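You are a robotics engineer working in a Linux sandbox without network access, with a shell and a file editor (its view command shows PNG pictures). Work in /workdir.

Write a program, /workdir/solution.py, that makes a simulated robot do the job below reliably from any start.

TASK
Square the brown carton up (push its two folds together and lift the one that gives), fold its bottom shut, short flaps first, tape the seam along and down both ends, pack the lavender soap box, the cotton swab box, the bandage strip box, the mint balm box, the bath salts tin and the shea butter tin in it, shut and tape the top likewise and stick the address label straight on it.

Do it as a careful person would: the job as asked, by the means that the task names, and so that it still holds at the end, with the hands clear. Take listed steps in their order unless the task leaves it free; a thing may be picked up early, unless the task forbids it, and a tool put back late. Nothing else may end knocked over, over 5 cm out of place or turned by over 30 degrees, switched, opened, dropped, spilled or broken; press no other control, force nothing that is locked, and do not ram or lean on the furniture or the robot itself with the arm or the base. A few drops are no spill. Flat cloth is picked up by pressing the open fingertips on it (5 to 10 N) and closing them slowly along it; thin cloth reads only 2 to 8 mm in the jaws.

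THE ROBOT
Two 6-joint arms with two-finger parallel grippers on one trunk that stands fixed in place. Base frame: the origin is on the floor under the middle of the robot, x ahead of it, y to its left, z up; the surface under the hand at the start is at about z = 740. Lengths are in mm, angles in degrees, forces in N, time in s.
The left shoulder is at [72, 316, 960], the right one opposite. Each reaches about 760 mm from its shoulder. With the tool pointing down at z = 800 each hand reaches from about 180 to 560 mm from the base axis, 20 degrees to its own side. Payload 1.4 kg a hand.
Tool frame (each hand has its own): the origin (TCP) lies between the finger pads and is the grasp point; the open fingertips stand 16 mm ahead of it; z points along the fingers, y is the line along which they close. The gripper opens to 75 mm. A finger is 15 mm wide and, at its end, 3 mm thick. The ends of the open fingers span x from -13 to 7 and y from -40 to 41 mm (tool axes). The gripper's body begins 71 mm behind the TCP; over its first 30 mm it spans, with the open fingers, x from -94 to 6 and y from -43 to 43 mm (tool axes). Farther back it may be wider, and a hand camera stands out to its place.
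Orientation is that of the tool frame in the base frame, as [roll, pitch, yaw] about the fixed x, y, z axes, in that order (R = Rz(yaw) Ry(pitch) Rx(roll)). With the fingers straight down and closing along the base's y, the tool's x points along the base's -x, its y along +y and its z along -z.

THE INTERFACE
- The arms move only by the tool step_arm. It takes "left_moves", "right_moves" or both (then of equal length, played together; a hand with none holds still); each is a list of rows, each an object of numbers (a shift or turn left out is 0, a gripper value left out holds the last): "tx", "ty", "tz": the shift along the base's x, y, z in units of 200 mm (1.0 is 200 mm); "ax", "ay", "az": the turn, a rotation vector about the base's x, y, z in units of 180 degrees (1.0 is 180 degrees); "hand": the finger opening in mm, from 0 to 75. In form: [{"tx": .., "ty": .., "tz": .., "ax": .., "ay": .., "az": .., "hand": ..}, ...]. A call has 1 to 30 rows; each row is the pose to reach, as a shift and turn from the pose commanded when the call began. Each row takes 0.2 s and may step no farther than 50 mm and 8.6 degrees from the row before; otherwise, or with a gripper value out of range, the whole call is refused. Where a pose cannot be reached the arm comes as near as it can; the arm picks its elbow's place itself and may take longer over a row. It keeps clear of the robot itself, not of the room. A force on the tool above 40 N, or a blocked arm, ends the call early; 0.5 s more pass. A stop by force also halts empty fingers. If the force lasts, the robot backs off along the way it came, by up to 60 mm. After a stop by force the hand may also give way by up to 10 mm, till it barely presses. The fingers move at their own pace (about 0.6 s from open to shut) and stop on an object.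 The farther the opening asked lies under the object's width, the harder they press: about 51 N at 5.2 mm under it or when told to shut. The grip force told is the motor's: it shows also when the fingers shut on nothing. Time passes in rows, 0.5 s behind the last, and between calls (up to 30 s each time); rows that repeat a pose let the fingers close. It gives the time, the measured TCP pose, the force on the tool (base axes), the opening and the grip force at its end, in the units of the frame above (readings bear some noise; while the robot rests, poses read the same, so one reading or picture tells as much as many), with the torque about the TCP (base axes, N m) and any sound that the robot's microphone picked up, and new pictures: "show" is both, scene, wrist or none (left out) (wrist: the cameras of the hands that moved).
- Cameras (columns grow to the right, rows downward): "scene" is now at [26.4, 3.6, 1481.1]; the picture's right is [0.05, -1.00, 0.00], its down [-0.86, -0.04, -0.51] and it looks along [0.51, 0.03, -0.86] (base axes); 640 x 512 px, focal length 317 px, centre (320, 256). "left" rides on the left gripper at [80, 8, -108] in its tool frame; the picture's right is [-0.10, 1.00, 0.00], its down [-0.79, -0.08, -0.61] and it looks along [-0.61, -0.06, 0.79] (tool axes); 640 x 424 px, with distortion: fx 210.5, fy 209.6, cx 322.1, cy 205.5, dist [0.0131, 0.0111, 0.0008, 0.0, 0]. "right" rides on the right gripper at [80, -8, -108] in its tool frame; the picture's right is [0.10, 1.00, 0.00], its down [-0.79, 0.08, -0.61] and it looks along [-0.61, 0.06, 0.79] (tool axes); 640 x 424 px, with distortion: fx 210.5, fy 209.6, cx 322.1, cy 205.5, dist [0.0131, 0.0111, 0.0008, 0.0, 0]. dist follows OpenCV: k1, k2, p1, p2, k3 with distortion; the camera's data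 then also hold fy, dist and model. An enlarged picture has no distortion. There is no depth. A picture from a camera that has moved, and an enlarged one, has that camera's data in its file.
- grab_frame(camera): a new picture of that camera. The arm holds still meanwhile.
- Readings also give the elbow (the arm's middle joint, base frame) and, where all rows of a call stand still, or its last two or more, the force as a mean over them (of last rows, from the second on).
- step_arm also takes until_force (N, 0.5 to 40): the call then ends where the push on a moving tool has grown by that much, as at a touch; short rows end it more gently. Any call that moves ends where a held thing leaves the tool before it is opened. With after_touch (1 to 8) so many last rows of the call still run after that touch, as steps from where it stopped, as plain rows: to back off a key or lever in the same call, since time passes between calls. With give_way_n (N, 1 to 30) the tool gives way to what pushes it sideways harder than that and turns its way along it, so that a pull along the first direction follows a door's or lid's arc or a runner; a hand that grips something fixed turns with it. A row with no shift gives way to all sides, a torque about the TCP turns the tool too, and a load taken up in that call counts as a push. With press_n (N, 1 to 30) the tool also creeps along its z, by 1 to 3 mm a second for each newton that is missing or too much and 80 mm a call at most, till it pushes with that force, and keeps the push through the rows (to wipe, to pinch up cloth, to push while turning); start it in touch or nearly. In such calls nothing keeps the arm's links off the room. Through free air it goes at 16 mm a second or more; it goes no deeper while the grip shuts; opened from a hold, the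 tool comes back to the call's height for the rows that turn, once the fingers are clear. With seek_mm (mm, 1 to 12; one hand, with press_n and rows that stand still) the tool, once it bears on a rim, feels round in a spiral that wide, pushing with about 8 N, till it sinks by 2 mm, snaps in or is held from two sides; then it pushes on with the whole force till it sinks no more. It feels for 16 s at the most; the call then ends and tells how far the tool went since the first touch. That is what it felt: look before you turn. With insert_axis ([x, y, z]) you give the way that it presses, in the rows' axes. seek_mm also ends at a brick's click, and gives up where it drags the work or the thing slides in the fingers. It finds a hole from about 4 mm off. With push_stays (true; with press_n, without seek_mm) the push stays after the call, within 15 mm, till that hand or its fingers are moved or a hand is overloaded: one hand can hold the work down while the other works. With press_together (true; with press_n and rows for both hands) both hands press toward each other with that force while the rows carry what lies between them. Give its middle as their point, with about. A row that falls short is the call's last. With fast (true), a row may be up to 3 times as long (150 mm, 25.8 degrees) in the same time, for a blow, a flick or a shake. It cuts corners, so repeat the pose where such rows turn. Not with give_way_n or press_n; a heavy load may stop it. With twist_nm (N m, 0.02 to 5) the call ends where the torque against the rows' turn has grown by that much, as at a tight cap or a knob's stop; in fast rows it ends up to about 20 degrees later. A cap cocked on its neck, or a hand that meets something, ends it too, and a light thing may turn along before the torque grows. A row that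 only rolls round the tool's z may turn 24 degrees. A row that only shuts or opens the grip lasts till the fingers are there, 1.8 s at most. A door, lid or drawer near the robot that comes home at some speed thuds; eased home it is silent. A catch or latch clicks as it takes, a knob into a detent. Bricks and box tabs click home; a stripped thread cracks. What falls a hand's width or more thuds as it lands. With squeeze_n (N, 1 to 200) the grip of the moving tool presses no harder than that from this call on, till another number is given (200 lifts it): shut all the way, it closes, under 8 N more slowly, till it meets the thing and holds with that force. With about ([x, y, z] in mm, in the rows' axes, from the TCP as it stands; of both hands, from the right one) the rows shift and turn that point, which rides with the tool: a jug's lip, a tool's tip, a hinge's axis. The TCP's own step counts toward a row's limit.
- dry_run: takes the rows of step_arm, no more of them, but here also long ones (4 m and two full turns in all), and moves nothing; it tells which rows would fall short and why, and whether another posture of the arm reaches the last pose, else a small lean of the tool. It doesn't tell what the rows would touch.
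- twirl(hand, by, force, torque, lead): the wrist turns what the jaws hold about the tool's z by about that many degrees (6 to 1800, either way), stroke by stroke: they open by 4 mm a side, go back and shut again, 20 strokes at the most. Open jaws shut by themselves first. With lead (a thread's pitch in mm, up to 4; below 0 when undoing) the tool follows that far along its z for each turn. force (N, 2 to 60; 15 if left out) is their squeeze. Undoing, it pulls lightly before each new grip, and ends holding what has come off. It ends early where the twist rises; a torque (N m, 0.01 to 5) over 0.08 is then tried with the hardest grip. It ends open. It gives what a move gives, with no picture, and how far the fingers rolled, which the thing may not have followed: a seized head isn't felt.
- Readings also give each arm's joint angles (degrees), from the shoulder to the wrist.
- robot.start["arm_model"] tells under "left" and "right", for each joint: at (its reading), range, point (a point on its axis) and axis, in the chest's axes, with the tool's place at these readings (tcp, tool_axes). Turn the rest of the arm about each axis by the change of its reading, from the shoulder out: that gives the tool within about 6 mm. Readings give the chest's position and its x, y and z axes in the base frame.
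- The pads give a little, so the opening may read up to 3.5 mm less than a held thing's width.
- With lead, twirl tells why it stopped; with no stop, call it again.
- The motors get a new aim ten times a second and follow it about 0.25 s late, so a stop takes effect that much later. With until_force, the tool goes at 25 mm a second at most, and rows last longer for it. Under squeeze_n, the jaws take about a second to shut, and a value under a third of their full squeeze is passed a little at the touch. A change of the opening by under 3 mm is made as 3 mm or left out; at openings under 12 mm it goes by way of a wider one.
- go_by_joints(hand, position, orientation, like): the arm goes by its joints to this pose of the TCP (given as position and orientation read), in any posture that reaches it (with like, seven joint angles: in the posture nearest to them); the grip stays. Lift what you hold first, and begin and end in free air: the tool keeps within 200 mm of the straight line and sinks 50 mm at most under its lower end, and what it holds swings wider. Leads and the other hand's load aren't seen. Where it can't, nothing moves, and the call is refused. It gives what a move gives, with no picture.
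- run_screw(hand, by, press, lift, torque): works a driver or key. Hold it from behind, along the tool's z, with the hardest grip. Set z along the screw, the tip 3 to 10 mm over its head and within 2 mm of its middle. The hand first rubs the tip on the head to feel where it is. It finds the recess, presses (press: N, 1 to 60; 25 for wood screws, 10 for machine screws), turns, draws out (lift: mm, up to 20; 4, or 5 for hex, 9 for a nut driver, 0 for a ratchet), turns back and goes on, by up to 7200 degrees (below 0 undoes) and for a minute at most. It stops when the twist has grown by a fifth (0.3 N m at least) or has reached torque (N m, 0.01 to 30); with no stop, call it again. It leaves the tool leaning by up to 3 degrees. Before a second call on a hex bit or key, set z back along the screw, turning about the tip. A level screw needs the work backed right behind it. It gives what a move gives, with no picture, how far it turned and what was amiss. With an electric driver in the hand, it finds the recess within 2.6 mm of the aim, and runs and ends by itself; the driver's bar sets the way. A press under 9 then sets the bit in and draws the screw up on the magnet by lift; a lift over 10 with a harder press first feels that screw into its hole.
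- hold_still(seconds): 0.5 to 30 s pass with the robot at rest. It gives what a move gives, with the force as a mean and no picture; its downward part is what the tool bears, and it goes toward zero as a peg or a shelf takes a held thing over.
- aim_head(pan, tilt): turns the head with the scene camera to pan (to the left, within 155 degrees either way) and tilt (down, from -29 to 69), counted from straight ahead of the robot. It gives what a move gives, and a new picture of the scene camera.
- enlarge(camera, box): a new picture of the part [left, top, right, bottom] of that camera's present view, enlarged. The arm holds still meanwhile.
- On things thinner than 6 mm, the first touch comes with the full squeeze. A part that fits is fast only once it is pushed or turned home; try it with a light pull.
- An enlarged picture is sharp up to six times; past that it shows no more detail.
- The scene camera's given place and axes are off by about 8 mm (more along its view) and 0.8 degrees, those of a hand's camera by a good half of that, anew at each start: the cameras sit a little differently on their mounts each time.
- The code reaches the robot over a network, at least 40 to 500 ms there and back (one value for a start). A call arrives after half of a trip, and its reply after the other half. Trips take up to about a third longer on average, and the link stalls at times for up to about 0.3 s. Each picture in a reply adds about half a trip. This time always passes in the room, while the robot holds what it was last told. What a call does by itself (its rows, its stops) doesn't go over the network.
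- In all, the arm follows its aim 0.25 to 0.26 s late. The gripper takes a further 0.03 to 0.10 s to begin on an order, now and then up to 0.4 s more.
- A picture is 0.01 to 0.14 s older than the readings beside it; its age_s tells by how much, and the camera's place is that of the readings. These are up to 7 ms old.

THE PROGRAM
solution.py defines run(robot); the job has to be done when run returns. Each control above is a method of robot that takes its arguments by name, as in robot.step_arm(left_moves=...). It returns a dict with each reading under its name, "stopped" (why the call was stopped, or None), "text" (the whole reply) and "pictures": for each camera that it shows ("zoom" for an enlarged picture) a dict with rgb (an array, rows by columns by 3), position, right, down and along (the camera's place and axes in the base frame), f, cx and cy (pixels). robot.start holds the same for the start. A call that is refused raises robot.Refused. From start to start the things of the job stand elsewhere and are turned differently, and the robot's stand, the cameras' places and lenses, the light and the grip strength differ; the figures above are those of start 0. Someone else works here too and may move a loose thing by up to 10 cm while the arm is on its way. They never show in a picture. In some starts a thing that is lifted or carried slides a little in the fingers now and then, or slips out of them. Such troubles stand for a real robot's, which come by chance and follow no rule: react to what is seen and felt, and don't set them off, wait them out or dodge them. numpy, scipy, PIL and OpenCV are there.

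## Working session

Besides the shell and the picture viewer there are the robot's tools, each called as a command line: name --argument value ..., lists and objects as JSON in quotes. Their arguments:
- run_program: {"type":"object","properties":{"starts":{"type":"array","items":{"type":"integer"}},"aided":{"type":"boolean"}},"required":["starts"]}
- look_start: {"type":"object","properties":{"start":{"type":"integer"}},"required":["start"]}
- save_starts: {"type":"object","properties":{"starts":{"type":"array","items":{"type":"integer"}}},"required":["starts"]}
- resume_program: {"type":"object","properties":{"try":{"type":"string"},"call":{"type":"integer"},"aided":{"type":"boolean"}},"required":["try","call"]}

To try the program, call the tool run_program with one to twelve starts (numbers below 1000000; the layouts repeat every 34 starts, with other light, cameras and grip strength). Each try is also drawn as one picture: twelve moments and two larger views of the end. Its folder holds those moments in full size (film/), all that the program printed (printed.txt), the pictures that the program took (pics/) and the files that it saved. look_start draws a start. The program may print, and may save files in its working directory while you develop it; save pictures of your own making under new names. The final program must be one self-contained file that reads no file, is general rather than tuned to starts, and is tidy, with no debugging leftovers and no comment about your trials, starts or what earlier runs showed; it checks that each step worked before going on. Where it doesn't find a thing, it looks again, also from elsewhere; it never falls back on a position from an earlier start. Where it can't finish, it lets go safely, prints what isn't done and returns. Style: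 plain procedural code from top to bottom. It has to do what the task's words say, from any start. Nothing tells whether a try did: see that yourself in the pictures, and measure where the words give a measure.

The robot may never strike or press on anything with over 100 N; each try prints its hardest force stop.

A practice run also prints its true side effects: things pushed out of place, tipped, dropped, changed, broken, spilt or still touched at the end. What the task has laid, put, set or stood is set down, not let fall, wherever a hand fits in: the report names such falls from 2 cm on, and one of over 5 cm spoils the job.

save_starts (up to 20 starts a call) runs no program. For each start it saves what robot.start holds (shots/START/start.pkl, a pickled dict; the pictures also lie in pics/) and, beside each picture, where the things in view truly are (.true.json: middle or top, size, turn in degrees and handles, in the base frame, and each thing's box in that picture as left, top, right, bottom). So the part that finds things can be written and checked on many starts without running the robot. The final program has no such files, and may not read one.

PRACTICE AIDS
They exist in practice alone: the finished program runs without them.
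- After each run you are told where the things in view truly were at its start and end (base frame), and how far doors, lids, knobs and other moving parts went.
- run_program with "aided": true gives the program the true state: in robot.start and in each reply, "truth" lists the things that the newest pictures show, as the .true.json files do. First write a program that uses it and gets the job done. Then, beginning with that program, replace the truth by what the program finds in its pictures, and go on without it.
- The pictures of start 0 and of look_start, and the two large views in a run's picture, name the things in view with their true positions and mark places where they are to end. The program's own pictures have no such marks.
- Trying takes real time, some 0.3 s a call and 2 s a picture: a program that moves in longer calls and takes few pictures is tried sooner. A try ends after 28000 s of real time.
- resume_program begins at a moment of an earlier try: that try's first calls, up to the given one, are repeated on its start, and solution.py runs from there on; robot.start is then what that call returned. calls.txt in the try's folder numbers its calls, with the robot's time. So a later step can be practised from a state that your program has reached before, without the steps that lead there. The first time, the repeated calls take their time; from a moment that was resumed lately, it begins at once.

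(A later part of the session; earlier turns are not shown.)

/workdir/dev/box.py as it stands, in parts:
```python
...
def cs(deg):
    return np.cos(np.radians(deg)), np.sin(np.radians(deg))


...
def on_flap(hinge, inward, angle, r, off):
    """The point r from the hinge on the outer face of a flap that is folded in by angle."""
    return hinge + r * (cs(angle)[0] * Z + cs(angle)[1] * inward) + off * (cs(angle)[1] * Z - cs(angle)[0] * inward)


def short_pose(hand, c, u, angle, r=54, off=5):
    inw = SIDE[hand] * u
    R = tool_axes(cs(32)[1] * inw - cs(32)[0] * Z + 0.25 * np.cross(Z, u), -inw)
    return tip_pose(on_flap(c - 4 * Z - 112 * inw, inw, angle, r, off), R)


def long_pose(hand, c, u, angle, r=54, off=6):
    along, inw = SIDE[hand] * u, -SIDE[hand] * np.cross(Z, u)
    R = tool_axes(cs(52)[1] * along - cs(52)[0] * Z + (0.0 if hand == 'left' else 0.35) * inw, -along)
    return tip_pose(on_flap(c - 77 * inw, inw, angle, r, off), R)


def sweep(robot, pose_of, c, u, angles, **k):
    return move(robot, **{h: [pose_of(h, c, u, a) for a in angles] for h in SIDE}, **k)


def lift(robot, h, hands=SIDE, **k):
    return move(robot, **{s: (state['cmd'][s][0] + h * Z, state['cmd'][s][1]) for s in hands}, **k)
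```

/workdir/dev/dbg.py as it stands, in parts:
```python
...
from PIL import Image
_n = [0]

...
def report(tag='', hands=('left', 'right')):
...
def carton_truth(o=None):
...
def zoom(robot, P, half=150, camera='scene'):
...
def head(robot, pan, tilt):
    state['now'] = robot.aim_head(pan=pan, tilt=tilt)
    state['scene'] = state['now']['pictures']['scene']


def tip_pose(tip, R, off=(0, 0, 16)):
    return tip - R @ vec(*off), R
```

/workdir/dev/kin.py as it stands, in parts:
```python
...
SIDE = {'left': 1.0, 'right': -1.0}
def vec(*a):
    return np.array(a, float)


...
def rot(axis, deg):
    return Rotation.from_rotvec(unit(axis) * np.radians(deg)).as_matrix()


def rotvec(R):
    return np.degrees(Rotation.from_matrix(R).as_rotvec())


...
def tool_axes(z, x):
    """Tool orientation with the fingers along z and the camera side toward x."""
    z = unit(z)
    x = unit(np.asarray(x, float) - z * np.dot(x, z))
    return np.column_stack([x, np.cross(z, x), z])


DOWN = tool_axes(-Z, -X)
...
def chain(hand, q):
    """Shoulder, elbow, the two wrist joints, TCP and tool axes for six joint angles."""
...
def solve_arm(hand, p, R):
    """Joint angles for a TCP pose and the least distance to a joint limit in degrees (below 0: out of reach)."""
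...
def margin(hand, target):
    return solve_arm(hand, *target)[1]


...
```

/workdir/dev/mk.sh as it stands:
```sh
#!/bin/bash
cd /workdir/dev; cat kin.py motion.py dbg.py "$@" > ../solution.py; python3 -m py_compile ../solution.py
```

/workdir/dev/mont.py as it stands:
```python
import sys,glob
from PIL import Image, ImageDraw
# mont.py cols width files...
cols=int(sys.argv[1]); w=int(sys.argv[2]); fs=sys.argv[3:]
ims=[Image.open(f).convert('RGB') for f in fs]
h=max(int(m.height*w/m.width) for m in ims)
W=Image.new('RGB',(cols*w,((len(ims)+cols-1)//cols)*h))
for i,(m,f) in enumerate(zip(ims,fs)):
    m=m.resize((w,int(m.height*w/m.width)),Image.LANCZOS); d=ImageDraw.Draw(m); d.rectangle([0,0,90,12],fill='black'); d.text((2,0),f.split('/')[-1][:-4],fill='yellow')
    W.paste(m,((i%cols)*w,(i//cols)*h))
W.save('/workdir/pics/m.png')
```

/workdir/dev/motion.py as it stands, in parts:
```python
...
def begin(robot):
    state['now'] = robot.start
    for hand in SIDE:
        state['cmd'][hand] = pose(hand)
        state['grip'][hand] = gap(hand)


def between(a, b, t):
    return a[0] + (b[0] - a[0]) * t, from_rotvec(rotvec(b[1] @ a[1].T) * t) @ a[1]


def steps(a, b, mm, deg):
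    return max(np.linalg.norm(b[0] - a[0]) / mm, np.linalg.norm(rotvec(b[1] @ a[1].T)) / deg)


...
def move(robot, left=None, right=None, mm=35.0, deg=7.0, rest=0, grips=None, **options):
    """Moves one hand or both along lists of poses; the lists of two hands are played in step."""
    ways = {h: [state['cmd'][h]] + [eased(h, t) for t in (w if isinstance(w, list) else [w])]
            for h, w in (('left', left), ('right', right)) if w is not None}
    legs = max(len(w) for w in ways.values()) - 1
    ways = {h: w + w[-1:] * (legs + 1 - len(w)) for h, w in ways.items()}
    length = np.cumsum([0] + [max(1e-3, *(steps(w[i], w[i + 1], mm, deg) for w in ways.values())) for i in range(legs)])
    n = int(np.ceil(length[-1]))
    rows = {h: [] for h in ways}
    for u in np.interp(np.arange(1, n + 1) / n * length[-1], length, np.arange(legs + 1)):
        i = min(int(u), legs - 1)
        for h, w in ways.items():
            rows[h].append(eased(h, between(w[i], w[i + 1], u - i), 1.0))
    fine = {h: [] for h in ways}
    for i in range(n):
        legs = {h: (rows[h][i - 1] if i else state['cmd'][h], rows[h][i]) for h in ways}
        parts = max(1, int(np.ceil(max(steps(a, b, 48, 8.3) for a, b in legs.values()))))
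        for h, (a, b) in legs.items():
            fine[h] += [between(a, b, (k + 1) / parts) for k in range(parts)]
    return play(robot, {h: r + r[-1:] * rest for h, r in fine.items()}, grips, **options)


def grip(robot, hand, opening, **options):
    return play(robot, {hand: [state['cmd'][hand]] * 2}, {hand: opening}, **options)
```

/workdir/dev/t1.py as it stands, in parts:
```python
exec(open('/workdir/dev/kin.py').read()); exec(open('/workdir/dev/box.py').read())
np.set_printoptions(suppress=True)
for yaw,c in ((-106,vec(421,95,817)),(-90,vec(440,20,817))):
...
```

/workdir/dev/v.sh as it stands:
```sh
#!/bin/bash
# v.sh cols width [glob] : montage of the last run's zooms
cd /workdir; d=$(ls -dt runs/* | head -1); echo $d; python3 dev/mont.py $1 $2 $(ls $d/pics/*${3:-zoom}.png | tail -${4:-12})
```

resume_program --try "029_start0" --call 130 --aided true

```text
start 0: the program ran to its end; ended at 406 s after 29 calls; force stops 1, the hardest at 40 N; side effects: none; picture: runs/031_start0/film.png
truly, at the start (base frame, mm): brown carton middle [428.0, 104.0, 742.0], turned -101.0 degrees; lavender soap box middle [505.0, 297.0, 763.0], turned 178.0 degrees; brown carton inside top [387.0, 111.0, 818.0], turned -101.0 degrees; cotton swab box middle [395.0, 300.0, 764.0], turned 178.0 degrees; bandage strip box middle [507.0, 382.0, 762.0], turned 178.0 degrees; mint balm box middle [397.0, 385.0, 766.0], turned 178.0 degrees; bath salts tin middle [510.0, 462.0, 773.0], turned 178.0 degrees; shea butter tin middle [400.0, 465.0, 766.0], turned 178.0 degrees; address label middle [480.0, -398.0, 824.0], turned -90.0 degrees; brown carton back bottom flap middle [316.0, -28.0, 751.0], turned to 0.0 degrees (shut 90.0, open 0.0);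 brown carton right bottom flap middle [313.0, -63.0, 744.0], turned to -0.0 degrees (shut 90.0, open 0.0); brown carton front bottom flap middle [343.0, 120.0, 742.0], turned to 0.0 degrees (shut 90.0, open 0.0); brown carton back wall middle [401.0, -44.0, 751.0], turned to 178.0 degrees (shut 90.0, open 0.0); brown carton left bottom flap middle [354.0, 153.0, 748.0], turned to 0.0 degrees (shut 90.0, open 0.0); brown carton left wall middle [435.0, 138.0, 748.0], turned to 2.0 degrees (shut 90.0, open 0.0); brown carton back top flap middle [485.0, -60.0, 751.0], turned to 0.0 degrees (shut 90.0, open 0.0)
truly, at the end (base frame, mm): brown carton middle [364.0, 29.0, 864.0], turned -93.0 degrees; lavender soap box middle [505.0, 297.0, 763.0], turned 178.0 degrees; brown carton inside top [441.0, 26.0, 906.0], turned -93.0 degrees; cotton swab box middle [395.0, 300.0, 764.0], turned 178.0 degrees; bandage strip box middle [507.0, 382.0, 762.0], turned 178.0 degrees; mint balm box middle [397.0, 385.0, 766.0], turned 178.0 degrees; bath salts tin middle [510.0, 462.0, 773.0], turned 178.0 degrees; shea butter tin middle [400.0, 465.0, 766.0], turned 178.0 degrees; address label middle [480.0, -398.0, 824.0], turned -90.0 degrees; brown carton left bottom flap middle [443.0, 99.0, 920.0], turned to 71.3 degrees (shut 90.0, open 0.0); brown carton right bottom flap middle [439.0, -52.0, 917.0], turned to 77.2 degrees (shut 90.0, open 0.0); brown carton left wall middle [446.0, 135.0, 864.0], turned to 87.6 degrees (shut 90.0, open 0.0); brown carton back bottom flap middle [518.0, 16.0, 950.0], turned to -1.4 degrees (shut 90.0, open 0.0); brown carton right wall middle [436.0, -89.0, 864.0], turned to 87.6 degrees (shut 90.0, open 0.0); brown carton front bottom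 flap middle [365.0, 29.0, 950.0], turned to 1.2 degrees (shut 90.0, open 0.0); brown carton back wall middle [517.0, 16.0, 864.0], turned to 92.4 degrees (shut 90.0, open 0.0)
truly, parts that move: brown carton back bottom flap turns from 90 (shut) to 0 (open) degrees: 0 at the start, -8.2 to 6.7 on the way, -1.4 at the end; brown carton right bottom flap turns from 90 (shut) to 0 (open) degrees: -0 at the start, -0 to 127.9 on the way, 77.2 at the end; brown carton front bottom flap turns from 90 (shut) to 0 (open) degrees: 0 at the start, -1.9 to 4.1 on the way, 1.2 at the end; brown carton back wall turns from 90 (shut) to 0 (open) degrees: 178 at the start, 45 to 178 on the way, 92.4 at the end; brown carton left bottom flap turns from 90 (shut) to 0 (open) degrees: 0 at the start, 0 to 111.7 on the way, 71.3 at the end; brown carton left wall turns from 90 (shut) to 0 (open) degrees: 2 at the start, 2 to 135 on the way, 87.6 at the end; brown carton back top flap turns from 90 (shut) to 0 (open) degrees: 0 at the start, -0.7 to 4.8 on the way, 0.9 at the end; brown carton left top flap turns from 90 (shut) to 0 (open) degrees: 0 at the start, 0 to 4.3 on the way, 1 at the end
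[202.7] short 128 | l p[448.  94. 905.] e[ 6. -9. 11.] a[-3. -2. -1.] F[ 1. -2.  8.] g0 | r p[449. -42. 902.] e[10. 11.  8.] a[ 2. -3. -0.] F[1. 2. 5.] g0
   T: c[372.0, 32.0, 864.0] y-91.0 t90 sz[220.0, 96.0, 4.0] rbf=109 lbf=110 lw=88 rw=88 fbf=-2 bbf=-2 bw=92 
   T: c[372.0, 32.0, 864.0] y-91.0 t90 sz[220.0, 96.0, 4.0] rbf=109 lbf=110 lw=88 rw=88 fbf=-2 bbf=-2 bw=92 
[206.5] let go after 1 | l p[443. 128. 966.] e[ 0.  3. -1.] a[ 0. -0.  0.] F[-1.  0. -2.] g0 | r p[439. -72. 964.] e[-1.  2. -2.] a[-0. -0. -1.] F[4. 3. 0.] g0
   T: c[370.0, 32.0, 864.0] y-91.0 t90 sz[220.0, 96.0, 4.0] lbf=62 rbf=61 lw=87 rw=87 fbf=-2 bbf=-2 bw=93 
   T: c[370.0, 32.0, 864.0] y-91.0 t90 sz[220.0, 96.0, 4.0] lbf=62 rbf=61 lw=87 rw=87 fbf=-2 bbf=-2 bw=93 
[219.6] let go after 8 | l p[442. 127. 966.] e[-1.  2. -1.] a[ 0. -1.  0.] F[ 1. -0. -1.] g0 | r p[439. -73. 963.] e[-0.  1. -4.] a[-0. -0. -1.] F[ 2.  2. -1.] g0
   T: c[370.0, 32.0, 864.0] y-91.0 t90 sz[220.0, 96.0, 4.0] lbf=66 rbf=66 lw=87 rw=87 fbf=-1 bbf=-1 bw=93 
   T: c[370.0, 32.0, 864.0] y-91.0 t90 sz[220.0, 96.0, 4.0] lbf=66 rbf=66 lw=87 rw=87 fbf=-1 bbf=-1 bw=93 
[254.8] let go after 30 | l p[443. 128. 968.] e[0. 3. 1.] a[ 0. -1.  0.] F[ 3. -1. -0.] g0 | r p[439. -72. 964.] e[-0.  3. -3.] a[-0. -0. -1.] F[-0.  1. -3.] g0
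   T: c[371.0, 32.0, 864.0] y-91.0 t90 sz[220.0, 96.0, 4.0] rbf=67 lbf=66 lw=88 rw=88 fbf=-2 bbf=-1 bw=92 
   T: c[371.0, 32.0, 864.0] y-91.0 t90 sz[220.0, 96.0, 4.0] rbf=67 lbf=66 lw=88 rw=88 fbf=-2 bbf=-1 bw=92 
[382.2] let go after 120 | l p[444. 128. 967.] e[ 1.  3. -0.] a[ 0. -1.  0.] F[ 0. -0. -1.] g0 | r p[441. -74. 963.] e[ 2.  1. -4.] a[-0. -0. -1.] F[-1.  1.  0.] g0
   T: c[370.0, 32.0, 864.0] y-91.0 t90 sz[220.0, 96.0, 4.0] lbf=66 rbf=67 lw=88 rw=88 fbf=-1 bbf=-1 bw=92 
[386.9] deeper | l p[448.  82. 896.] e[  6. -21.  26.] a[-8. -2. -2.] F[-4. 10. 26.] g0 | r p[455. -40. 882.] e[16. 12. 12.] a[ 3. -4. -1.] F[4. 1. 6.] g0
   T: c[366.0, 31.0, 864.0] y-91.0 t90 sz[220.0, 96.0, 4.0] rbf=126 lbf=109 rw=88 lw=88 bw=92 bbf=-1 fbf=4 
   T: c[366.0, 31.0, 864.0] y-91.0 t90 sz[220.0, 96.0, 4.0] rbf=126 lbf=109 rw=88 lw=88 bw=92 bbf=-1 fbf=4 
[405.7] up | l p[441. 103. 960.] e[-2.  0.  1.] a[-0. -0. -0.] F[-1. -0. -2.] g0 | r p[440. -50. 955.] e[ 0.  3. -5.] a[-0. -0. -1.] F[-0. -0. -2.] g0
   T: c[364.0, 29.0, 864.0] y-93.0 t90 sz[220.0, 96.0, 4.0] lbf=71 rbf=77 lw=88 bbf=-1 rw=88 fbf=1 bw=92
```

```bash
cd /workdir
cat > dev/t2.py <<'E'
exec(open('/workdir/dev/kin.py').read())
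def flat(hand,c,u,lean,yaw,s=None):
    s = SIDE[hand] if s is None else s
    d=rot(Z,yaw)@(s*u)
    R=rot(d,lean*s)@tool_axes(np.cos(np.radians(50))*d-np.sin(np.radians(50))*Z,Z)
    return c-R@vec(-51,0,-20),R
for cx,cy,yw in ((445,25,-91),(400,0,-90),(400,0,-70),(400,0,-50),(360,0,-70),(450,0,-70),(450,-50,-50)):
  for z in (912,836):
    for hand in SIDE:
        u=rot(Z,yw)@X
        print(cx,cy,yw,z,hand,[[int(margin(hand,flat(hand,vec(cx,cy,z),u,l,y))) for l in (-20,0,20)] for y in (-10,0,10)])
E
python3 dev/t2.py
```

```text
445 25 -91 912 left [[4, 9, 10], [-2, -3, 0], [-16, -15, -11]]
445 25 -91 912 right [[-26, -23, -17], [-12, -11, -8], [1, 0, 2]]
445 25 -91 836 left [[11, 9, 10], [-2, -3, 0], [-16, -15, -11]]
445 25 -91 836 right [[-26, -23, -17], [-12, -11, -8], [1, 0, 2]]
400 0 -90 912 left [[2, 1, 3], [-11, -11, -7], [-24, -22, -17]]
400 0 -90 912 right [[-24, -22, -17], [-11, -11, -7], [2, 1, 3]]
400 0 -90 836 left [[2, 1, 3], [-11, -11, -7], [-24, -22, -17]]
400 0 -90 836 right [[-24, -22, -17], [-11, -11, -7], [2, 1, 3]]
400 0 -70 912 left [[-24, -22, -17], [-38, -33, -27], [-50, -44, -36]]
400 0 -70 912 right [[2, 1, 3], [4, 14, 14], [-11, 23, 27]]
400 0 -70 836 left [[-24, -22, -17], [-38, -33, -27], [-50, -44, -36]]
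400 0 -70 836 right [[2, 1, 3], [15, 14, 14], [3, 27, 27]]
400 0 -50 912 left [[-50, -44, -36], [-61, -53, -45], [-52, -60, -55]]
400 0 -50 912 right [[-11, 23, 27], [-28, 10, 41], [-33, -3, 27]]
400 0 -50 836 left [[-50, -44, -36], [-61, -53, -45], [-52, -60, -55]]
400 0 -50 836 right [[3, 27, 27], [-16, 24, 41], [-25, 11, 41]]
360 0 -70 912 left [[-28, -26, -20], [-41, -37, -30], [-53, -47, -39]]
360 0 -70 912 right [[0, -2, 0], [12, 10, 11], [2, 24, 24]]
360 0 -70 836 left [[-28, -26, -20], [-41, -37, -30], [-53, -47, -39]]
360 0 -70 836 right [[0, -2, 0], [12, 10, 11], [15, 24, 24]]
450 0 -70 912 left [[-20, -19, -14], [-34, -30, -23], [-46, -40, -32]]
450 0 -70 912 right [[4, 5, 6], [-17, 18, 18], [-27, 10, 31]]
450 0 -70 836 left [[-20, -19, -14], [-34, -30, -23], [-46, -40, -32]]
450 0 -70 836 right [[6, 5, 6], [-3, 18, 18], [-18, 22, 31]]
450 -50 -50 912 left [[-52, -45, -36], [-60, -54, -45], [-51, -60, -54]]
450 -50 -50 912 right [[-27, 10, 39], [-32, -4, 28], [-38, -24, 13]]
450 -50 -50 836 left [[-52, -45, -36], [-60, -54, -45], [-51, -60, -54]]
450 -50 -50 836 right [[-19, 24, 39], [-24, 10, 41], [-31, -5, 26]]
```

```bash
cd /workdir; cat >> dev/box.py <<'E'


def flat_axes(hand, u, yaw=0):
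    d = rot(Z, yaw) @ (SIDE[hand] * u)
    return tool_axes(cs(50)[0] * d - cs(50)[1] * Z, Z)


def near_pose(c, u, angle, along=0, r=56, off=4):
    v = np.cross(Z, u)
    return tip_pose(on_flap(c - 77 * v + along * u, v, angle, r, off), tool_axes(cs(35)[0] * v - cs(35)[1] * Z, -Z))
E
cat > dev/e9.py <<'E'
def run(robot):
    begin(robot)
    head(robot, 0, 55)
    c, u = vec(445, 25, 912), rot(Z, -91) @ X
    v = np.cross(Z, u)
    def see(tag):
        report(tag); zoom(robot, c, 200); carton_truth()
    def sp(h, c, u, a):
        return short_pose(h, c, u, a, r=50)
    move(robot, **{h: [(lambda t: (t[0] + 50 * Z, t[1]))(sp(h, c, u, -25)), sp(h, c, u, -20)] for h in SIDE}, grips={'left': 0, 'right': 0})
    sweep(robot, sp, c, u, np.linspace(-20, 90, 12), mm=8)
    sweep(robot, sp, c, u, np.linspace(90, 128, 5), mm=6, rest=20)
    sweep(robot, sp, c, u, np.linspace(128, 30, 5), mm=20)
    lift(robot, 90)
    RA = flat_axes('left', u, -7)
    def A(h):
        return tip_pose(c + 22 * v + h * Z, RA, (-51, 0, -20))
    move(robot, left=A(110), right=[(vec(330, -200, 1060), DOWN), near_pose(c - 40 * v + 40 * Z, u, -15, 20), near_pose(c, u, -15, 20)]); see('above')
    move(robot, left=A(25), mm=12, rest=1); see('touch')
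    move(robot, left=A(-12), mm=6, rest=1); see('pressed')
    move(robot, right=[near_pose(c, u, a, 20) for a in np.linspace(-15, 60, 8)], mm=6, rest=1); see('near 60')
    move(robot, left=(A(110)[0] + 10 * v, RA), mm=12); see('left up')
    move(robot, right=[near_pose(c, u, a, 20) for a in np.linspace(60, 100, 5)], left=[long_pose('left', c + 60 * Z, u, -20)], mm=15, rest=1); see('near 100')
    move(robot, left=[long_pose('left', c - 30 * u, u, a) for a in np.linspace(-15, 100, 12)], mm=8, rest=25); see('far 100')
    move(robot, left=[long_pose('left', c - 30 * u, u, a) for a in np.linspace(100, 40, 5)], right=[near_pose(c, u, a, 20) for a in np.linspace(100, 40, 5)], mm=10)
    lift(robot, 70); see('free')
E
dev/mk.sh box.py e9.py
```

```text
(no output)
```

resume_program --try "029_start0" --call 130 --aided true

```text
start 0: the program ran to its end; ended at 252 s after 25 calls; force stops 0; side effects: none; picture: runs/032_start0/film.png
truly, at the start (base frame, mm): brown carton middle [428.0, 104.0, 742.0], turned -101.0 degrees; lavender soap box middle [505.0, 297.0, 763.0], turned 178.0 degrees; brown carton inside top [387.0, 111.0, 818.0], turned -101.0 degrees; cotton swab box middle [395.0, 300.0, 764.0], turned 178.0 degrees; bandage strip box middle [507.0, 382.0, 762.0], turned 178.0 degrees; mint balm box middle [397.0, 385.0, 766.0], turned 178.0 degrees; bath salts tin middle [510.0, 462.0, 773.0], turned 178.0 degrees; shea butter tin middle [400.0, 465.0, 766.0], turned 178.0 degrees; address label middle [480.0, -398.0, 824.0], turned -90.0 degrees; brown carton back bottom flap middle [316.0, -28.0, 751.0], turned to 0.0 degrees (shut 90.0, open 0.0); brown carton right bottom flap middle [313.0, -63.0, 744.0], turned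 to -0.0 degrees (shut 90.0, open 0.0); brown carton front bottom flap middle [343.0, 120.0, 742.0], turned to 0.0 degrees (shut 90.0, open 0.0); brown carton back wall middle [401.0, -44.0, 751.0], turned to 178.0 degrees (shut 90.0, open 0.0); brown carton left bottom flap middle [354.0, 153.0, 748.0], turned to 0.0 degrees (shut 90.0, open 0.0); brown carton left wall middle [435.0, 138.0, 748.0], turned to 2.0 degrees (shut 90.0, open 0.0); brown carton back top flap middle [485.0, -60.0, 751.0], turned to 0.0 degrees (shut 90.0, open 0.0)
truly, at the end (base frame, mm): brown carton middle [420.0, 21.0, 864.0], turned -76.0 degrees; lavender soap box middle [505.0, 297.0, 763.0], turned 178.0 degrees; cotton swab box middle [395.0, 300.0, 764.0], turned 178.0 degrees; bandage strip box middle [507.0, 382.0, 762.0], turned 178.0 degrees; mint balm box middle [397.0, 385.0, 766.0], turned 178.0 degrees; bath salts tin middle [510.0, 462.0, 773.0], turned 178.0 degrees; shea butter tin middle [400.0, 465.0, 766.0], turned 178.0 degrees; address label middle [480.0, -398.0, 824.0], turned -90.0 degrees; brown carton front bottom flap middle [419.0, 21.0, 950.0], turned to -0.7 degrees (shut 90.0, open 0.0); brown carton left bottom flap middle [475.0, 111.0, 925.0], turned to 63.6 degrees (shut 90.0, open 0.0); brown carton back bottom flap middle [571.0, 51.0, 950.0], turned to -1.4 degrees (shut 90.0, open 0.0); brown carton right bottom flap middle [515.0, -39.0, 926.0], turned to 62.6 degrees (shut 90.0, open 0.0); brown carton left wall middle [469.0, 145.0, 864.0], turned to 87.4 degrees (shut 90.0, open 0.0); brown carton back wall middle [570.0, 51.0, 864.0], turned to 92.6 degrees (shut 90.0, open 0.0); brown carton right wall middle [521.0, -72.0, 864.0],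 turned to 87.4 degrees (shut 90.0, open 0.0); brown carton front top flap middle [420.0, 22.0, 778.0], turned to 0.9 degrees (shut 90.0, open 0.0)
truly, parts that move: brown carton back bottom flap turns from 90 (shut) to 0 (open) degrees: 0 at the start, -2.1 to 1 on the way, -1.4 at the end; brown carton right bottom flap turns from 90 (shut) to 0 (open) degrees: -0 at the start, -0 to 109.5 on the way, 62.6 at the end; brown carton front bottom flap turns from 90 (shut) to 0 (open) degrees: 0 at the start, -1.8 to 0.9 on the way, -0.7 at the end; brown carton back wall turns from 90 (shut) to 0 (open) degrees: 178 at the start, 92.5 to 178 on the way, 92.6 at the end; brown carton left bottom flap turns from 90 (shut) to 0 (open) degrees: 0 at the start, 0 to 110.6 on the way, 63.6 at the end; brown carton left wall turns from 90 (shut) to 0 (open) degrees: 2 at the start, 2 to 88.8 on the way, 87.4 at the end; brown carton back top flap turns from 90 (shut) to 0 (open) degrees: 0 at the start, 0 to 0 on the way, 0 at the end; brown carton right wall turns from 90 (shut) to 0 (open) degrees: 88.8 at the start, 86.9 to 88.8 on the way, 87.4 at the end
 joint 6 at its end (1 is at the shoulder); short by 2.0 mm and 9.0 degrees)
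   T: c[370.0, 32.0, 864.0] y-91.0 t90 sz[220.0, 96.0, 4.0] bbf=-1 fbf=-2 lbf=64 rbf=63 bw=92 lw=88 rw=88 
[216.8] touch | l p[4.530e+02 1.000e+00 1.004e+03] e[0. 0. 0.] a[0. 0. 0.] F[ 4. -2.  1.] g0 | r p[ 371. -150. 1056.] e[ 0. -0.  0.] a[0. 0. 0.] F[ 1.  0. -1.] g0 STOP left hand out of reach, approached as far as the arm can: row 10 (row 10: joint 6 at its end (1 is at the shoulder); short by 3.0 mm and 9.0 degrees)
   T: c[370.0, 32.0, 864.0] y-91.0 t90 sz[220.0, 96.0, 4.0] rbf=63 bbf=-1 fbf=-2 lbf=64 bw=92 rw=88 lw=88 
[219.8] pressed | l p[454. -14. 967.] e[0. 0. 0.] a[0. 0. 0.] F[-4.  1. -2.] g0 | r p[ 371. -150. 1056.] e[0. 0. 0.] a[0. 0. 0.] F[ 0.  0. -0.] g0 STOP left hand out of reach, approached as far as the arm can: row 10 (row 10: joint 6 at its end (1 is at the shoulder); short by 2.0 mm and 9.0 degrees)
   T: c[370.0, 32.0, 864.0] y-91.0 t90 sz[220.0, 96.0, 4.0] rbf=63 bbf=-1 fbf=-2 rw=88 lbf=64 bw=92 lw=88 
[230.4] near 60 | l p[483.  -9. 972.] e[29.  5.  5.] a[ 1. -8.  1.] F[10.  3. -6.] g0 | r p[393.   7. 958.] e[-8.  1.  6.] a[0. 0. 1.] F[-13.  -0.   8.] g0
   T: c[411.0, -2.0, 864.0] y-76.0 t90 sz[220.0, 96.0, 4.0] fbf=-0 rbf=63 bbf=-1 lbf=64 bw=93 rw=87 lw=87 
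[233.5] left up | l p[ 489.  -17. 1000.] e[0. 0. 0.] a[0. 0. 0.] F[12. -1. -5.] g0 | r p[400.   8. 961.] e[-1.  2.  9.] a[ 1. -1. -1.] F[-10.  -1.   6.] g0 STOP left hand out of reach, approached as far as the arm can: row 10 (row 10: joint 6 at its end (1 is at the shoulder); short by 2.0 mm and 9.0 degrees)
   T: c[415.0, 6.0, 864.0] y-79.0 t90 sz[220.0, 96.0, 4.0] fbf=-0 rbf=63 bbf=-1 lbf=64 rw=87 bw=93 lw=87 
[237.1] near 100 | l p[ 518.   32. 1027.] e[-29.  -3.  -3.] a[-6.  3. -0.] F[ 4. -1.  2.] g0 | r p[409.   2. 918.] e[-2. -3.  2.] a[ 0.  0. -0.] F[-1.  0.  2.] g0
   T: c[421.0, 11.0, 864.0] y-81.0 t90 sz[220.0, 96.0, 4.0] fbf=-0 bbf=-1 lbf=64 rbf=63 ftf=1 lw=87 rw=87 
[248.3] far 100 | l p[446.  62. 923.] e[-23.  -5.   5.] a[-7.  1.  1.] F[ 1. -0.  2.] g0 | r p[408.   2. 917.] e[-2. -4.  1.] a[ 0.  0. -0.] F[-2. -1.  1.] g0
   T: c[418.0, 20.0, 864.0] y-77.0 t90 sz[220.0, 96.0, 4.0] fbf=-1 lbf=87 lw=87 rbf=63 bbf=-1 bw=93 ftf=1 
[251.9] free | l p[ 464.   63. 1038.] e[-28.  -4.   1.] a[-6.  3.  1.] F[-5. -0. -2.] g0 | r p[ 387.    5. 1038.] e[-1. -1.  2.] a[1. 0. 0.] F[-1. -3. -1.] g0
   T: c[420.0, 21.0, 864.0] y-76.0 t90 sz[220.0, 96.0, 4.0] fbf=-1 lbf=64 bbf=-1 rbf=63 lw=87 bw=93 rw=87
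```

```bash
cd /workdir; dev/v.sh 4 400 zoom 8
```

```text
runs/032_start0
```

View /workdir/pics/m.png

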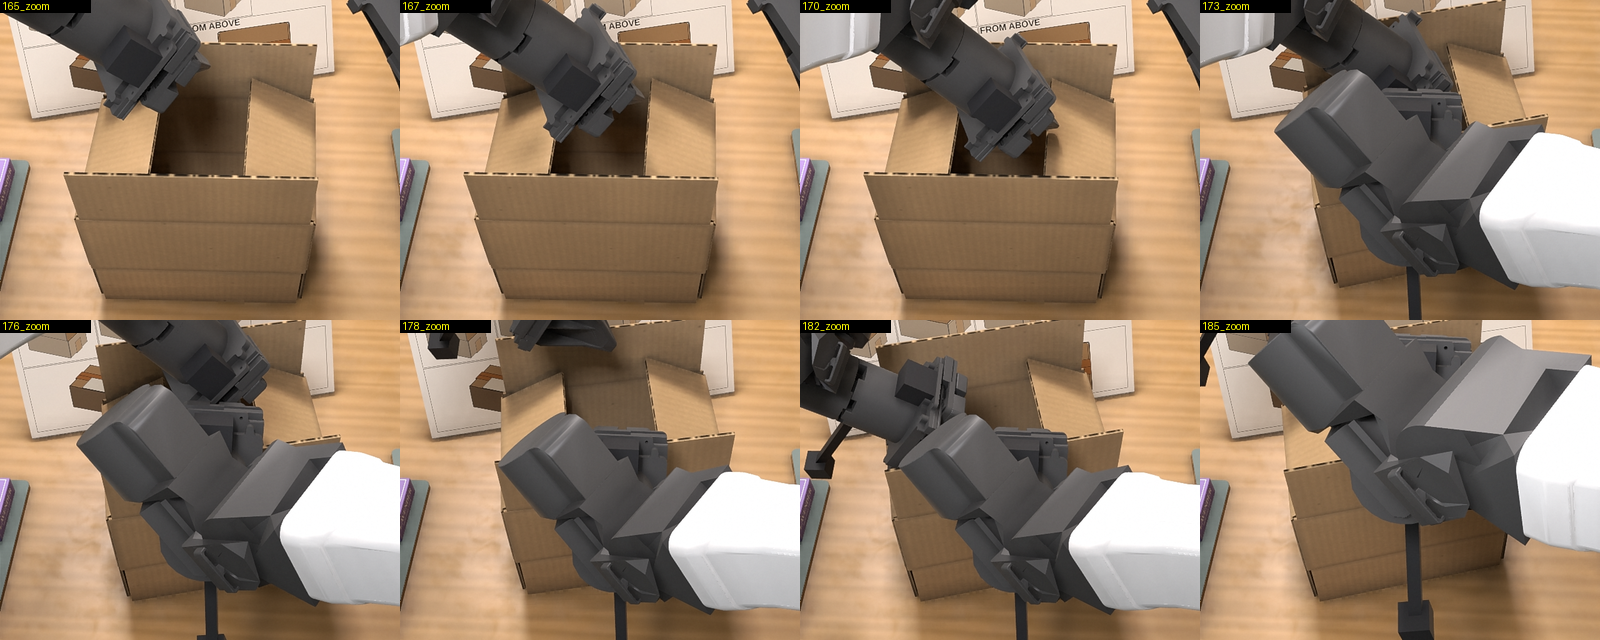

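```bash
cd /workdir; python3 - <<'E'
s=open('dev/motion.py').read()
s=s.replace('''def steps(a, b, mm, deg):''','''def round_by_wrist(hand, a, b):
    """Poses from a to b. A wide turn goes the way that the wrist's joints allow."""
    qa, qb = solve_arm(hand, *a)[0], solve_arm(hand, *b)[0]
    if np.linalg.norm(rotvec(b[1] @ a[1].T)) < 50 and abs(qa[5] - qb[5]) < 90:
        return [between(a, b, t) for t in np.arange(1, 9) / 8]
    return [(a[0] + (b[0] - a[0]) * t, chain(hand, qa + (qb - qa) * t)[5]) for t in np.arange(1, 8) / 8] + [b]


def steps(a, b, mm, deg):''')
s=s.replace('''    ways = {h: w + w[-1:] * (legs + 1 - len(w)) for h, w in ways.items()}
''','''    ways = {h: w + w[-1:] * (legs + 1 - len(w)) for h, w in ways.items()}
    ways = {h: w[:1] + [t for a, b in zip(w, w[1:]) for t in round_by_wrist(h, a, b)] for h, w in ways.items()}
    legs *= 8
''')
open('dev/motion.py','w').write(s)
s=open('dev/dbg.py').read()
s=s.replace("_n = [0]","np.set_printoptions(suppress=True)")
open('dev/dbg.py','w').write(s)
E
sed -i 's/rest=20)$/rest=25)/' dev/e9.py; dev/mk.sh box.py e9.py
```

```text
(no output)
```

resume_program --try "029_start0" --call 130 --aided true

```text
start 0: the program ran to its end; ended at 255 s after 26 calls; force stops 0; side effects: none; picture: runs/033_start0/film.png
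truly, at the start (base frame, mm): brown carton middle [428.0, 104.0, 742.0], turned -101.0 degrees; lavender soap box middle [505.0, 297.0, 763.0], turned 178.0 degrees; brown carton inside top [387.0, 111.0, 818.0], turned -101.0 degrees; cotton swab box middle [395.0, 300.0, 764.0], turned 178.0 degrees; bandage strip box middle [507.0, 382.0, 762.0], turned 178.0 degrees; mint balm box middle [397.0, 385.0, 766.0], turned 178.0 degrees; bath salts tin middle [510.0, 462.0, 773.0], turned 178.0 degrees; shea butter tin middle [400.0, 465.0, 766.0], turned 178.0 degrees; address label middle [480.0, -398.0, 824.0], turned -90.0 degrees; brown carton back bottom flap middle [316.0, -28.0, 751.0], turned to 0.0 degrees (shut 90.0, open 0.0); brown carton right bottom flap middle [313.0, -63.0, 744.0], turned to -0.0 degrees (shut 90.0, open 0.0); brown carton front bottom flap middle [343.0, 120.0, 742.0], turned to 0.0 degrees (shut 90.0, open 0.0); brown carton back wall middle [401.0, -44.0, 751.0], turned to 178.0 degrees (shut 90.0, open 0.0); brown carton left bottom flap middle [354.0, 153.0, 748.0], turned to 0.0 degrees (shut 90.0, open 0.0); brown carton left wall middle [435.0, 138.0, 748.0], turned to 2.0 degrees (shut 90.0, open 0.0); brown carton back top flap middle [485.0, -60.0, 751.0], turned to 0.0 degrees (shut 90.0, open 0.0)
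truly, at the end (base frame, mm): brown carton middle [420.0, 30.0, 864.0], turned -84.0 degrees; lavender soap box middle [505.0, 297.0, 763.0], turned 178.0 degrees; cotton swab box middle [395.0, 300.0, 764.0], turned 178.0 degrees; bandage strip box middle [507.0, 382.0, 762.0], turned 178.0 degrees; mint balm box middle [397.0, 385.0, 766.0], turned 178.0 degrees; bath salts tin middle [510.0, 462.0, 773.0], turned 178.0 degrees; shea butter tin middle [400.0, 465.0, 766.0], turned 178.0 degrees; address label middle [480.0, -398.0, 824.0], turned -90.0 degrees; brown carton front bottom flap middle [421.0, 30.0, 950.0], turned to 0.4 degrees (shut 90.0, open 0.0); brown carton left bottom flap middle [487.0, 112.0, 925.0], turned to 64.5 degrees (shut 90.0, open 0.0); brown carton back bottom flap middle [575.0, 41.0, 950.0], turned to -1.3 degrees (shut 90.0, open 0.0); brown carton right bottom flap middle [507.0, -42.0, 925.0], turned to 64.0 degrees (shut 90.0, open 0.0); brown carton left wall middle [485.0, 147.0, 864.0], turned to 87.4 degrees (shut 90.0, open 0.0); brown carton back wall middle [574.0, 40.0, 864.0], turned to 92.6 degrees (shut 90.0, open 0.0); brown carton right wall middle [509.0, -76.0, 864.0], turned to 87.4 degrees (shut 90.0, open 0.0); brown carton front top flap middle [421.0, 30.0, 778.0], turned to 1.1 degrees (shut 90.0, open 0.0)
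truly, parts that move: brown carton back bottom flap turns from 90 (shut) to 0 (open) degrees: 0 at the start, -1.8 to 1 on the way, -1.3 at the end; brown carton right bottom flap turns from 90 (shut) to 0 (open) degrees: -0 at the start, -0 to 109.8 on the way, 64 at the end; brown carton front bottom flap turns from 90 (shut) to 0 (open) degrees: 0 at the start, -1.6 to 5.2 on the way, 0.4 at the end; brown carton back wall turns from 90 (shut) to 0 (open) degrees: 178 at the start, 91.3 to 178 on the way, 92.6 at the end; brown carton left bottom flap turns from 90 (shut) to 0 (open) degrees: 0 at the start, 0 to 110.3 on the way, 64.5 at the end; brown carton left wall turns from 90 (shut) to 0 (open) degrees: 2 at the start, 2 to 88.8 on the way, 87.4 at the end; brown carton back top flap turns from 90 (shut) to 0 (open) degrees: 0 at the start, 0 to 0 on the way, 0 at the end; brown carton right wall turns from 90 (shut) to 0 (open) degrees: 88.8 at the start, 87 to 88.8 on the way, 87.4 at the end
[219.5] above | l p[ 460.  -23. 1039.] e[-0.  4. -1.] a[ 1.  0. -1.] F[ 2. -1.  0.] g0 | r p[335.  10. 974.] e[-1.  3. -1.] a[ 0.  0. -1.] F[-0. -0.  2.] g0
   T: c[370.0, 31.0, 864.0] y-91.0 t90 sz[220.0, 96.0, 4.0] fbf=-2 rbf=64 bbf=-2 lbf=64 rw=88 bw=92 ftf=2 
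[222.4] touch | l p[460. -24. 956.] e[0. 2. 2.] a[ 0. -0. -1.] F[-1.  1.  3.] g0 | r p[335.   9. 973.] e[-1.  2. -1.] a[ 0.  0. -1.] F[0. 1. 1.] g0
   T: c[370.0, 31.0, 864.0] y-91.0 t90 sz[220.0, 96.0, 4.0] rbf=67 fbf=-2 bbf=-2 rw=88 bw=92 lbf=66 rtf=-0 
[225.1] pressed | l p[460. -27. 925.] e[-0. -0.  7.] a[-1. -0. -1.] F[0. 1. 5.] g0 | r p[335.   9. 973.] e[-1.  2. -1.] a[ 0.  0. -1.] F[0. 0. 1.] g0
   T: c[370.0, 31.0, 864.0] y-91.0 t90 sz[220.0, 96.0, 4.0] rbf=96 fbf=-2 rw=88 bbf=-2 bw=92 lbf=97 rtf=-0 
[228.9] near 60 | l p[468. -29. 927.] e[ 8. -3. 10.] a[-2. -3. -1.] F[0. 1. 4.] g0 | r p[394.   6. 948.] e[-7.  1. -5.] a[-1.  2.  0.] F[-5. -1.  2.] g0
   T: c[395.0, 28.0, 881.0] y-91.0 t97 sz[220.0, 96.0, 4.0] rbf=102 fbf=5 rw=89 bbf=-1 bw=91 lbf=104 rtf=-0 
[232.2] left up | l p[ 469.  -25. 1042.] e[-1.  2.  3.] a[-0. -0. -1.] F[-7.  2. -2.] g0 | r p[399.   8. 950.] e[-2.  2. -2.] a[ 0.  1. -0.] F[-1. -0.  1.] g0
   T: c[410.0, 34.0, 864.0] y-91.0 t90 sz[220.0, 96.0, 4.0] fbf=2 rbf=64 lbf=65 bbf=-1 rw=88 ftf=1 lw=88 
[239.4] near 100 | l p[ 546.   38. 1031.] e[-0.  2.  0.] a[ 0. -1.  0.] F[-3.  1. -2.] g0 | r p[409.   8. 914.] e[-1.  2. -1.] a[-0.  0. -1.] F[-1.  1.  2.] g0
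   T: c[422.0, 22.0, 864.0] y-87.0 t90 sz[220.0, 96.0, 4.0] fbf=1 bbf=-1 rbf=64 lbf=65 ftf=1 rw=88 lw=88 
[250.6] far 100 | l p[471.  67. 923.] e[3. 0. 5.] a[-1. -2. -0.] F[0. 0. 3.] g0 | r p[409.   8. 914.] e[-1.  2. -2.] a[-0.  1. -1.] F[-1. -0.  1.] g0
   T: c[420.0, 30.0, 864.0] y-84.0 t90 sz[220.0, 96.0, 4.0] fbf=0 lbf=86 lw=87 bbf=-1 rbf=64 bw=93 ftf=1 
[254.2] free | l p[ 494.   68. 1039.] e[1. 2. 2.] a[-0. -1.  0.] F[-7.  2. -3.] g0 | r p[ 387.    8. 1033.] e[-1.  1. -4.] a[-0.  1. -0.] F[-1. -4. -2.] g0
   T: c[420.0, 30.0, 864.0] y-84.0 t90 sz[220.0, 96.0, 4.0] fbf=0 lbf=64 bbf=-1 rbf=64 lw=87 bw=93 rw=87
```

```bash
cd /workdir; dev/v.sh 4 400 zoom 8
```

```text
runs/033_start0
```

View /workdir/pics/m.png

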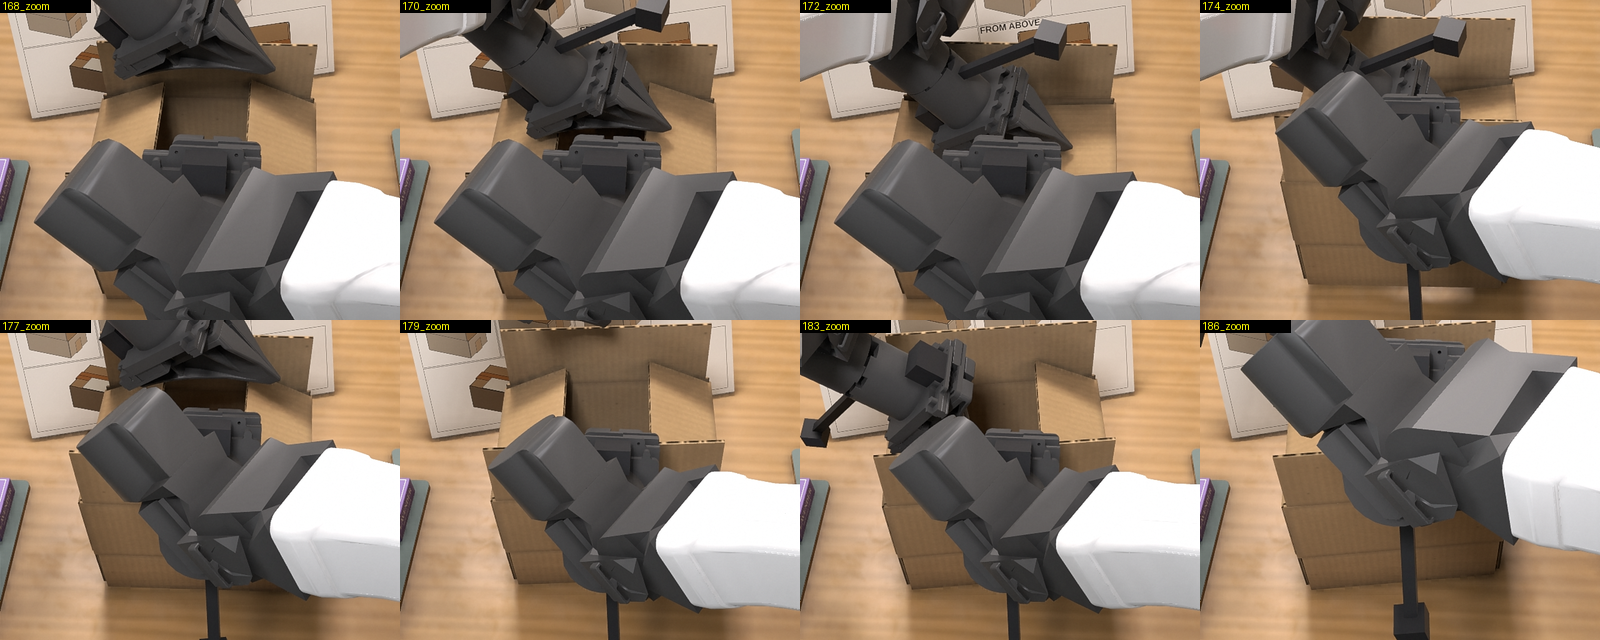

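```bash
cd /workdir
cat >> dev/box.py <<'E'


def corner_pose(hand, c, u, angle, back=0, down=0, r=56, tilt=25):
    """The pads on the near long flap's end, the flap folded in by angle."""
    out, turn = -SIDE[hand] * u, rot(u, -angle)
    R = turn @ tool_axes(-cs(tilt)[0] * out - cs(tilt)[1] * Z, -Z)
    return c - 77 * np.cross(Z, u) + turn @ (r * Z) + 98 * out - back * R[:, 2] - down * Z, R
E
cat > dev/e9.py <<'E'
def run(robot):
    begin(robot)
    head(robot, 0, 55)
    c, u = vec(447, 25, 912), rot(Z, -91) @ X
    v = np.cross(Z, u)
    def see(tag):
        report(tag); zoom(robot, c, 200); carton_truth()
    def sp(h, c, u, a):
        return short_pose(h, c, u, a, r=50)
    move(robot, **{h: [(lambda t: (t[0] + 50 * Z, t[1]))(sp(h, c, u, -25)), sp(h, c, u, -20)] for h in SIDE}, grips={'left': 0, 'right': 0})
    sweep(robot, sp, c, u, np.linspace(-20, 90, 12), mm=8)
    sweep(robot, sp, c, u, np.linspace(90, 128, 5), mm=6, rest=25)
    sweep(robot, sp, c, u, np.linspace(128, 30, 5), mm=20)
    lift(robot, 90)
    RA = flat_axes('left', u, -7)
    def A(h):
        return tip_pose(c + 22 * v + h * Z, RA, (-51, 0, -20))
    def B(a, **k):
        return corner_pose('right', c, u, a, **k)
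    move(robot, left=A(110), right=[B(0, back=90, down=-40), B(0, back=50)], grips={'right': 40})
    move(robot, left=A(25), right=B(0), mm=12, rest=1)
    grip(robot, 'right', 0, squeeze_n=35); see('gripped')
    move(robot, left=A(-12), mm=6, rest=1); see('pressed')
    move(robot, right=[B(a, down=3) for a in np.linspace(0, 25, 4)], mm=6, deg=4, rest=1); see('near 25')
    move(robot, right=[B(a, down=3) for a in np.linspace(25, 50, 4)], mm=6, deg=4, rest=1); see('near 50')
    move(robot, left=(A(110)[0] + 10 * v, RA), mm=12); see('left up')
    move(robot, right=[B(a, down=3) for a in np.linspace(50, 80, 5)], left=[long_pose('left', c + 60 * Z, u, -20)], mm=15, rest=15); see('near 80')
    move(robot, left=[long_pose('left', c - 30 * u, u, a) for a in np.linspace(-15, 100, 12)], mm=8, rest=25); see('far 100')
    move(robot, right=[B(a) for a in np.linspace(80, 55, 3)], mm=10)
    grip(robot, 'right', 16)
    move(robot, left=[long_pose('left', c - 30 * u, u, a) for a in np.linspace(100, 40, 5)], right=[B(52, back=b) for b in (10, 20, 30, 40, 50)], mm=10)
    lift(robot, 70); see('free')
E
dev/mk.sh box.py e9.py
```

```text
(no output)
```

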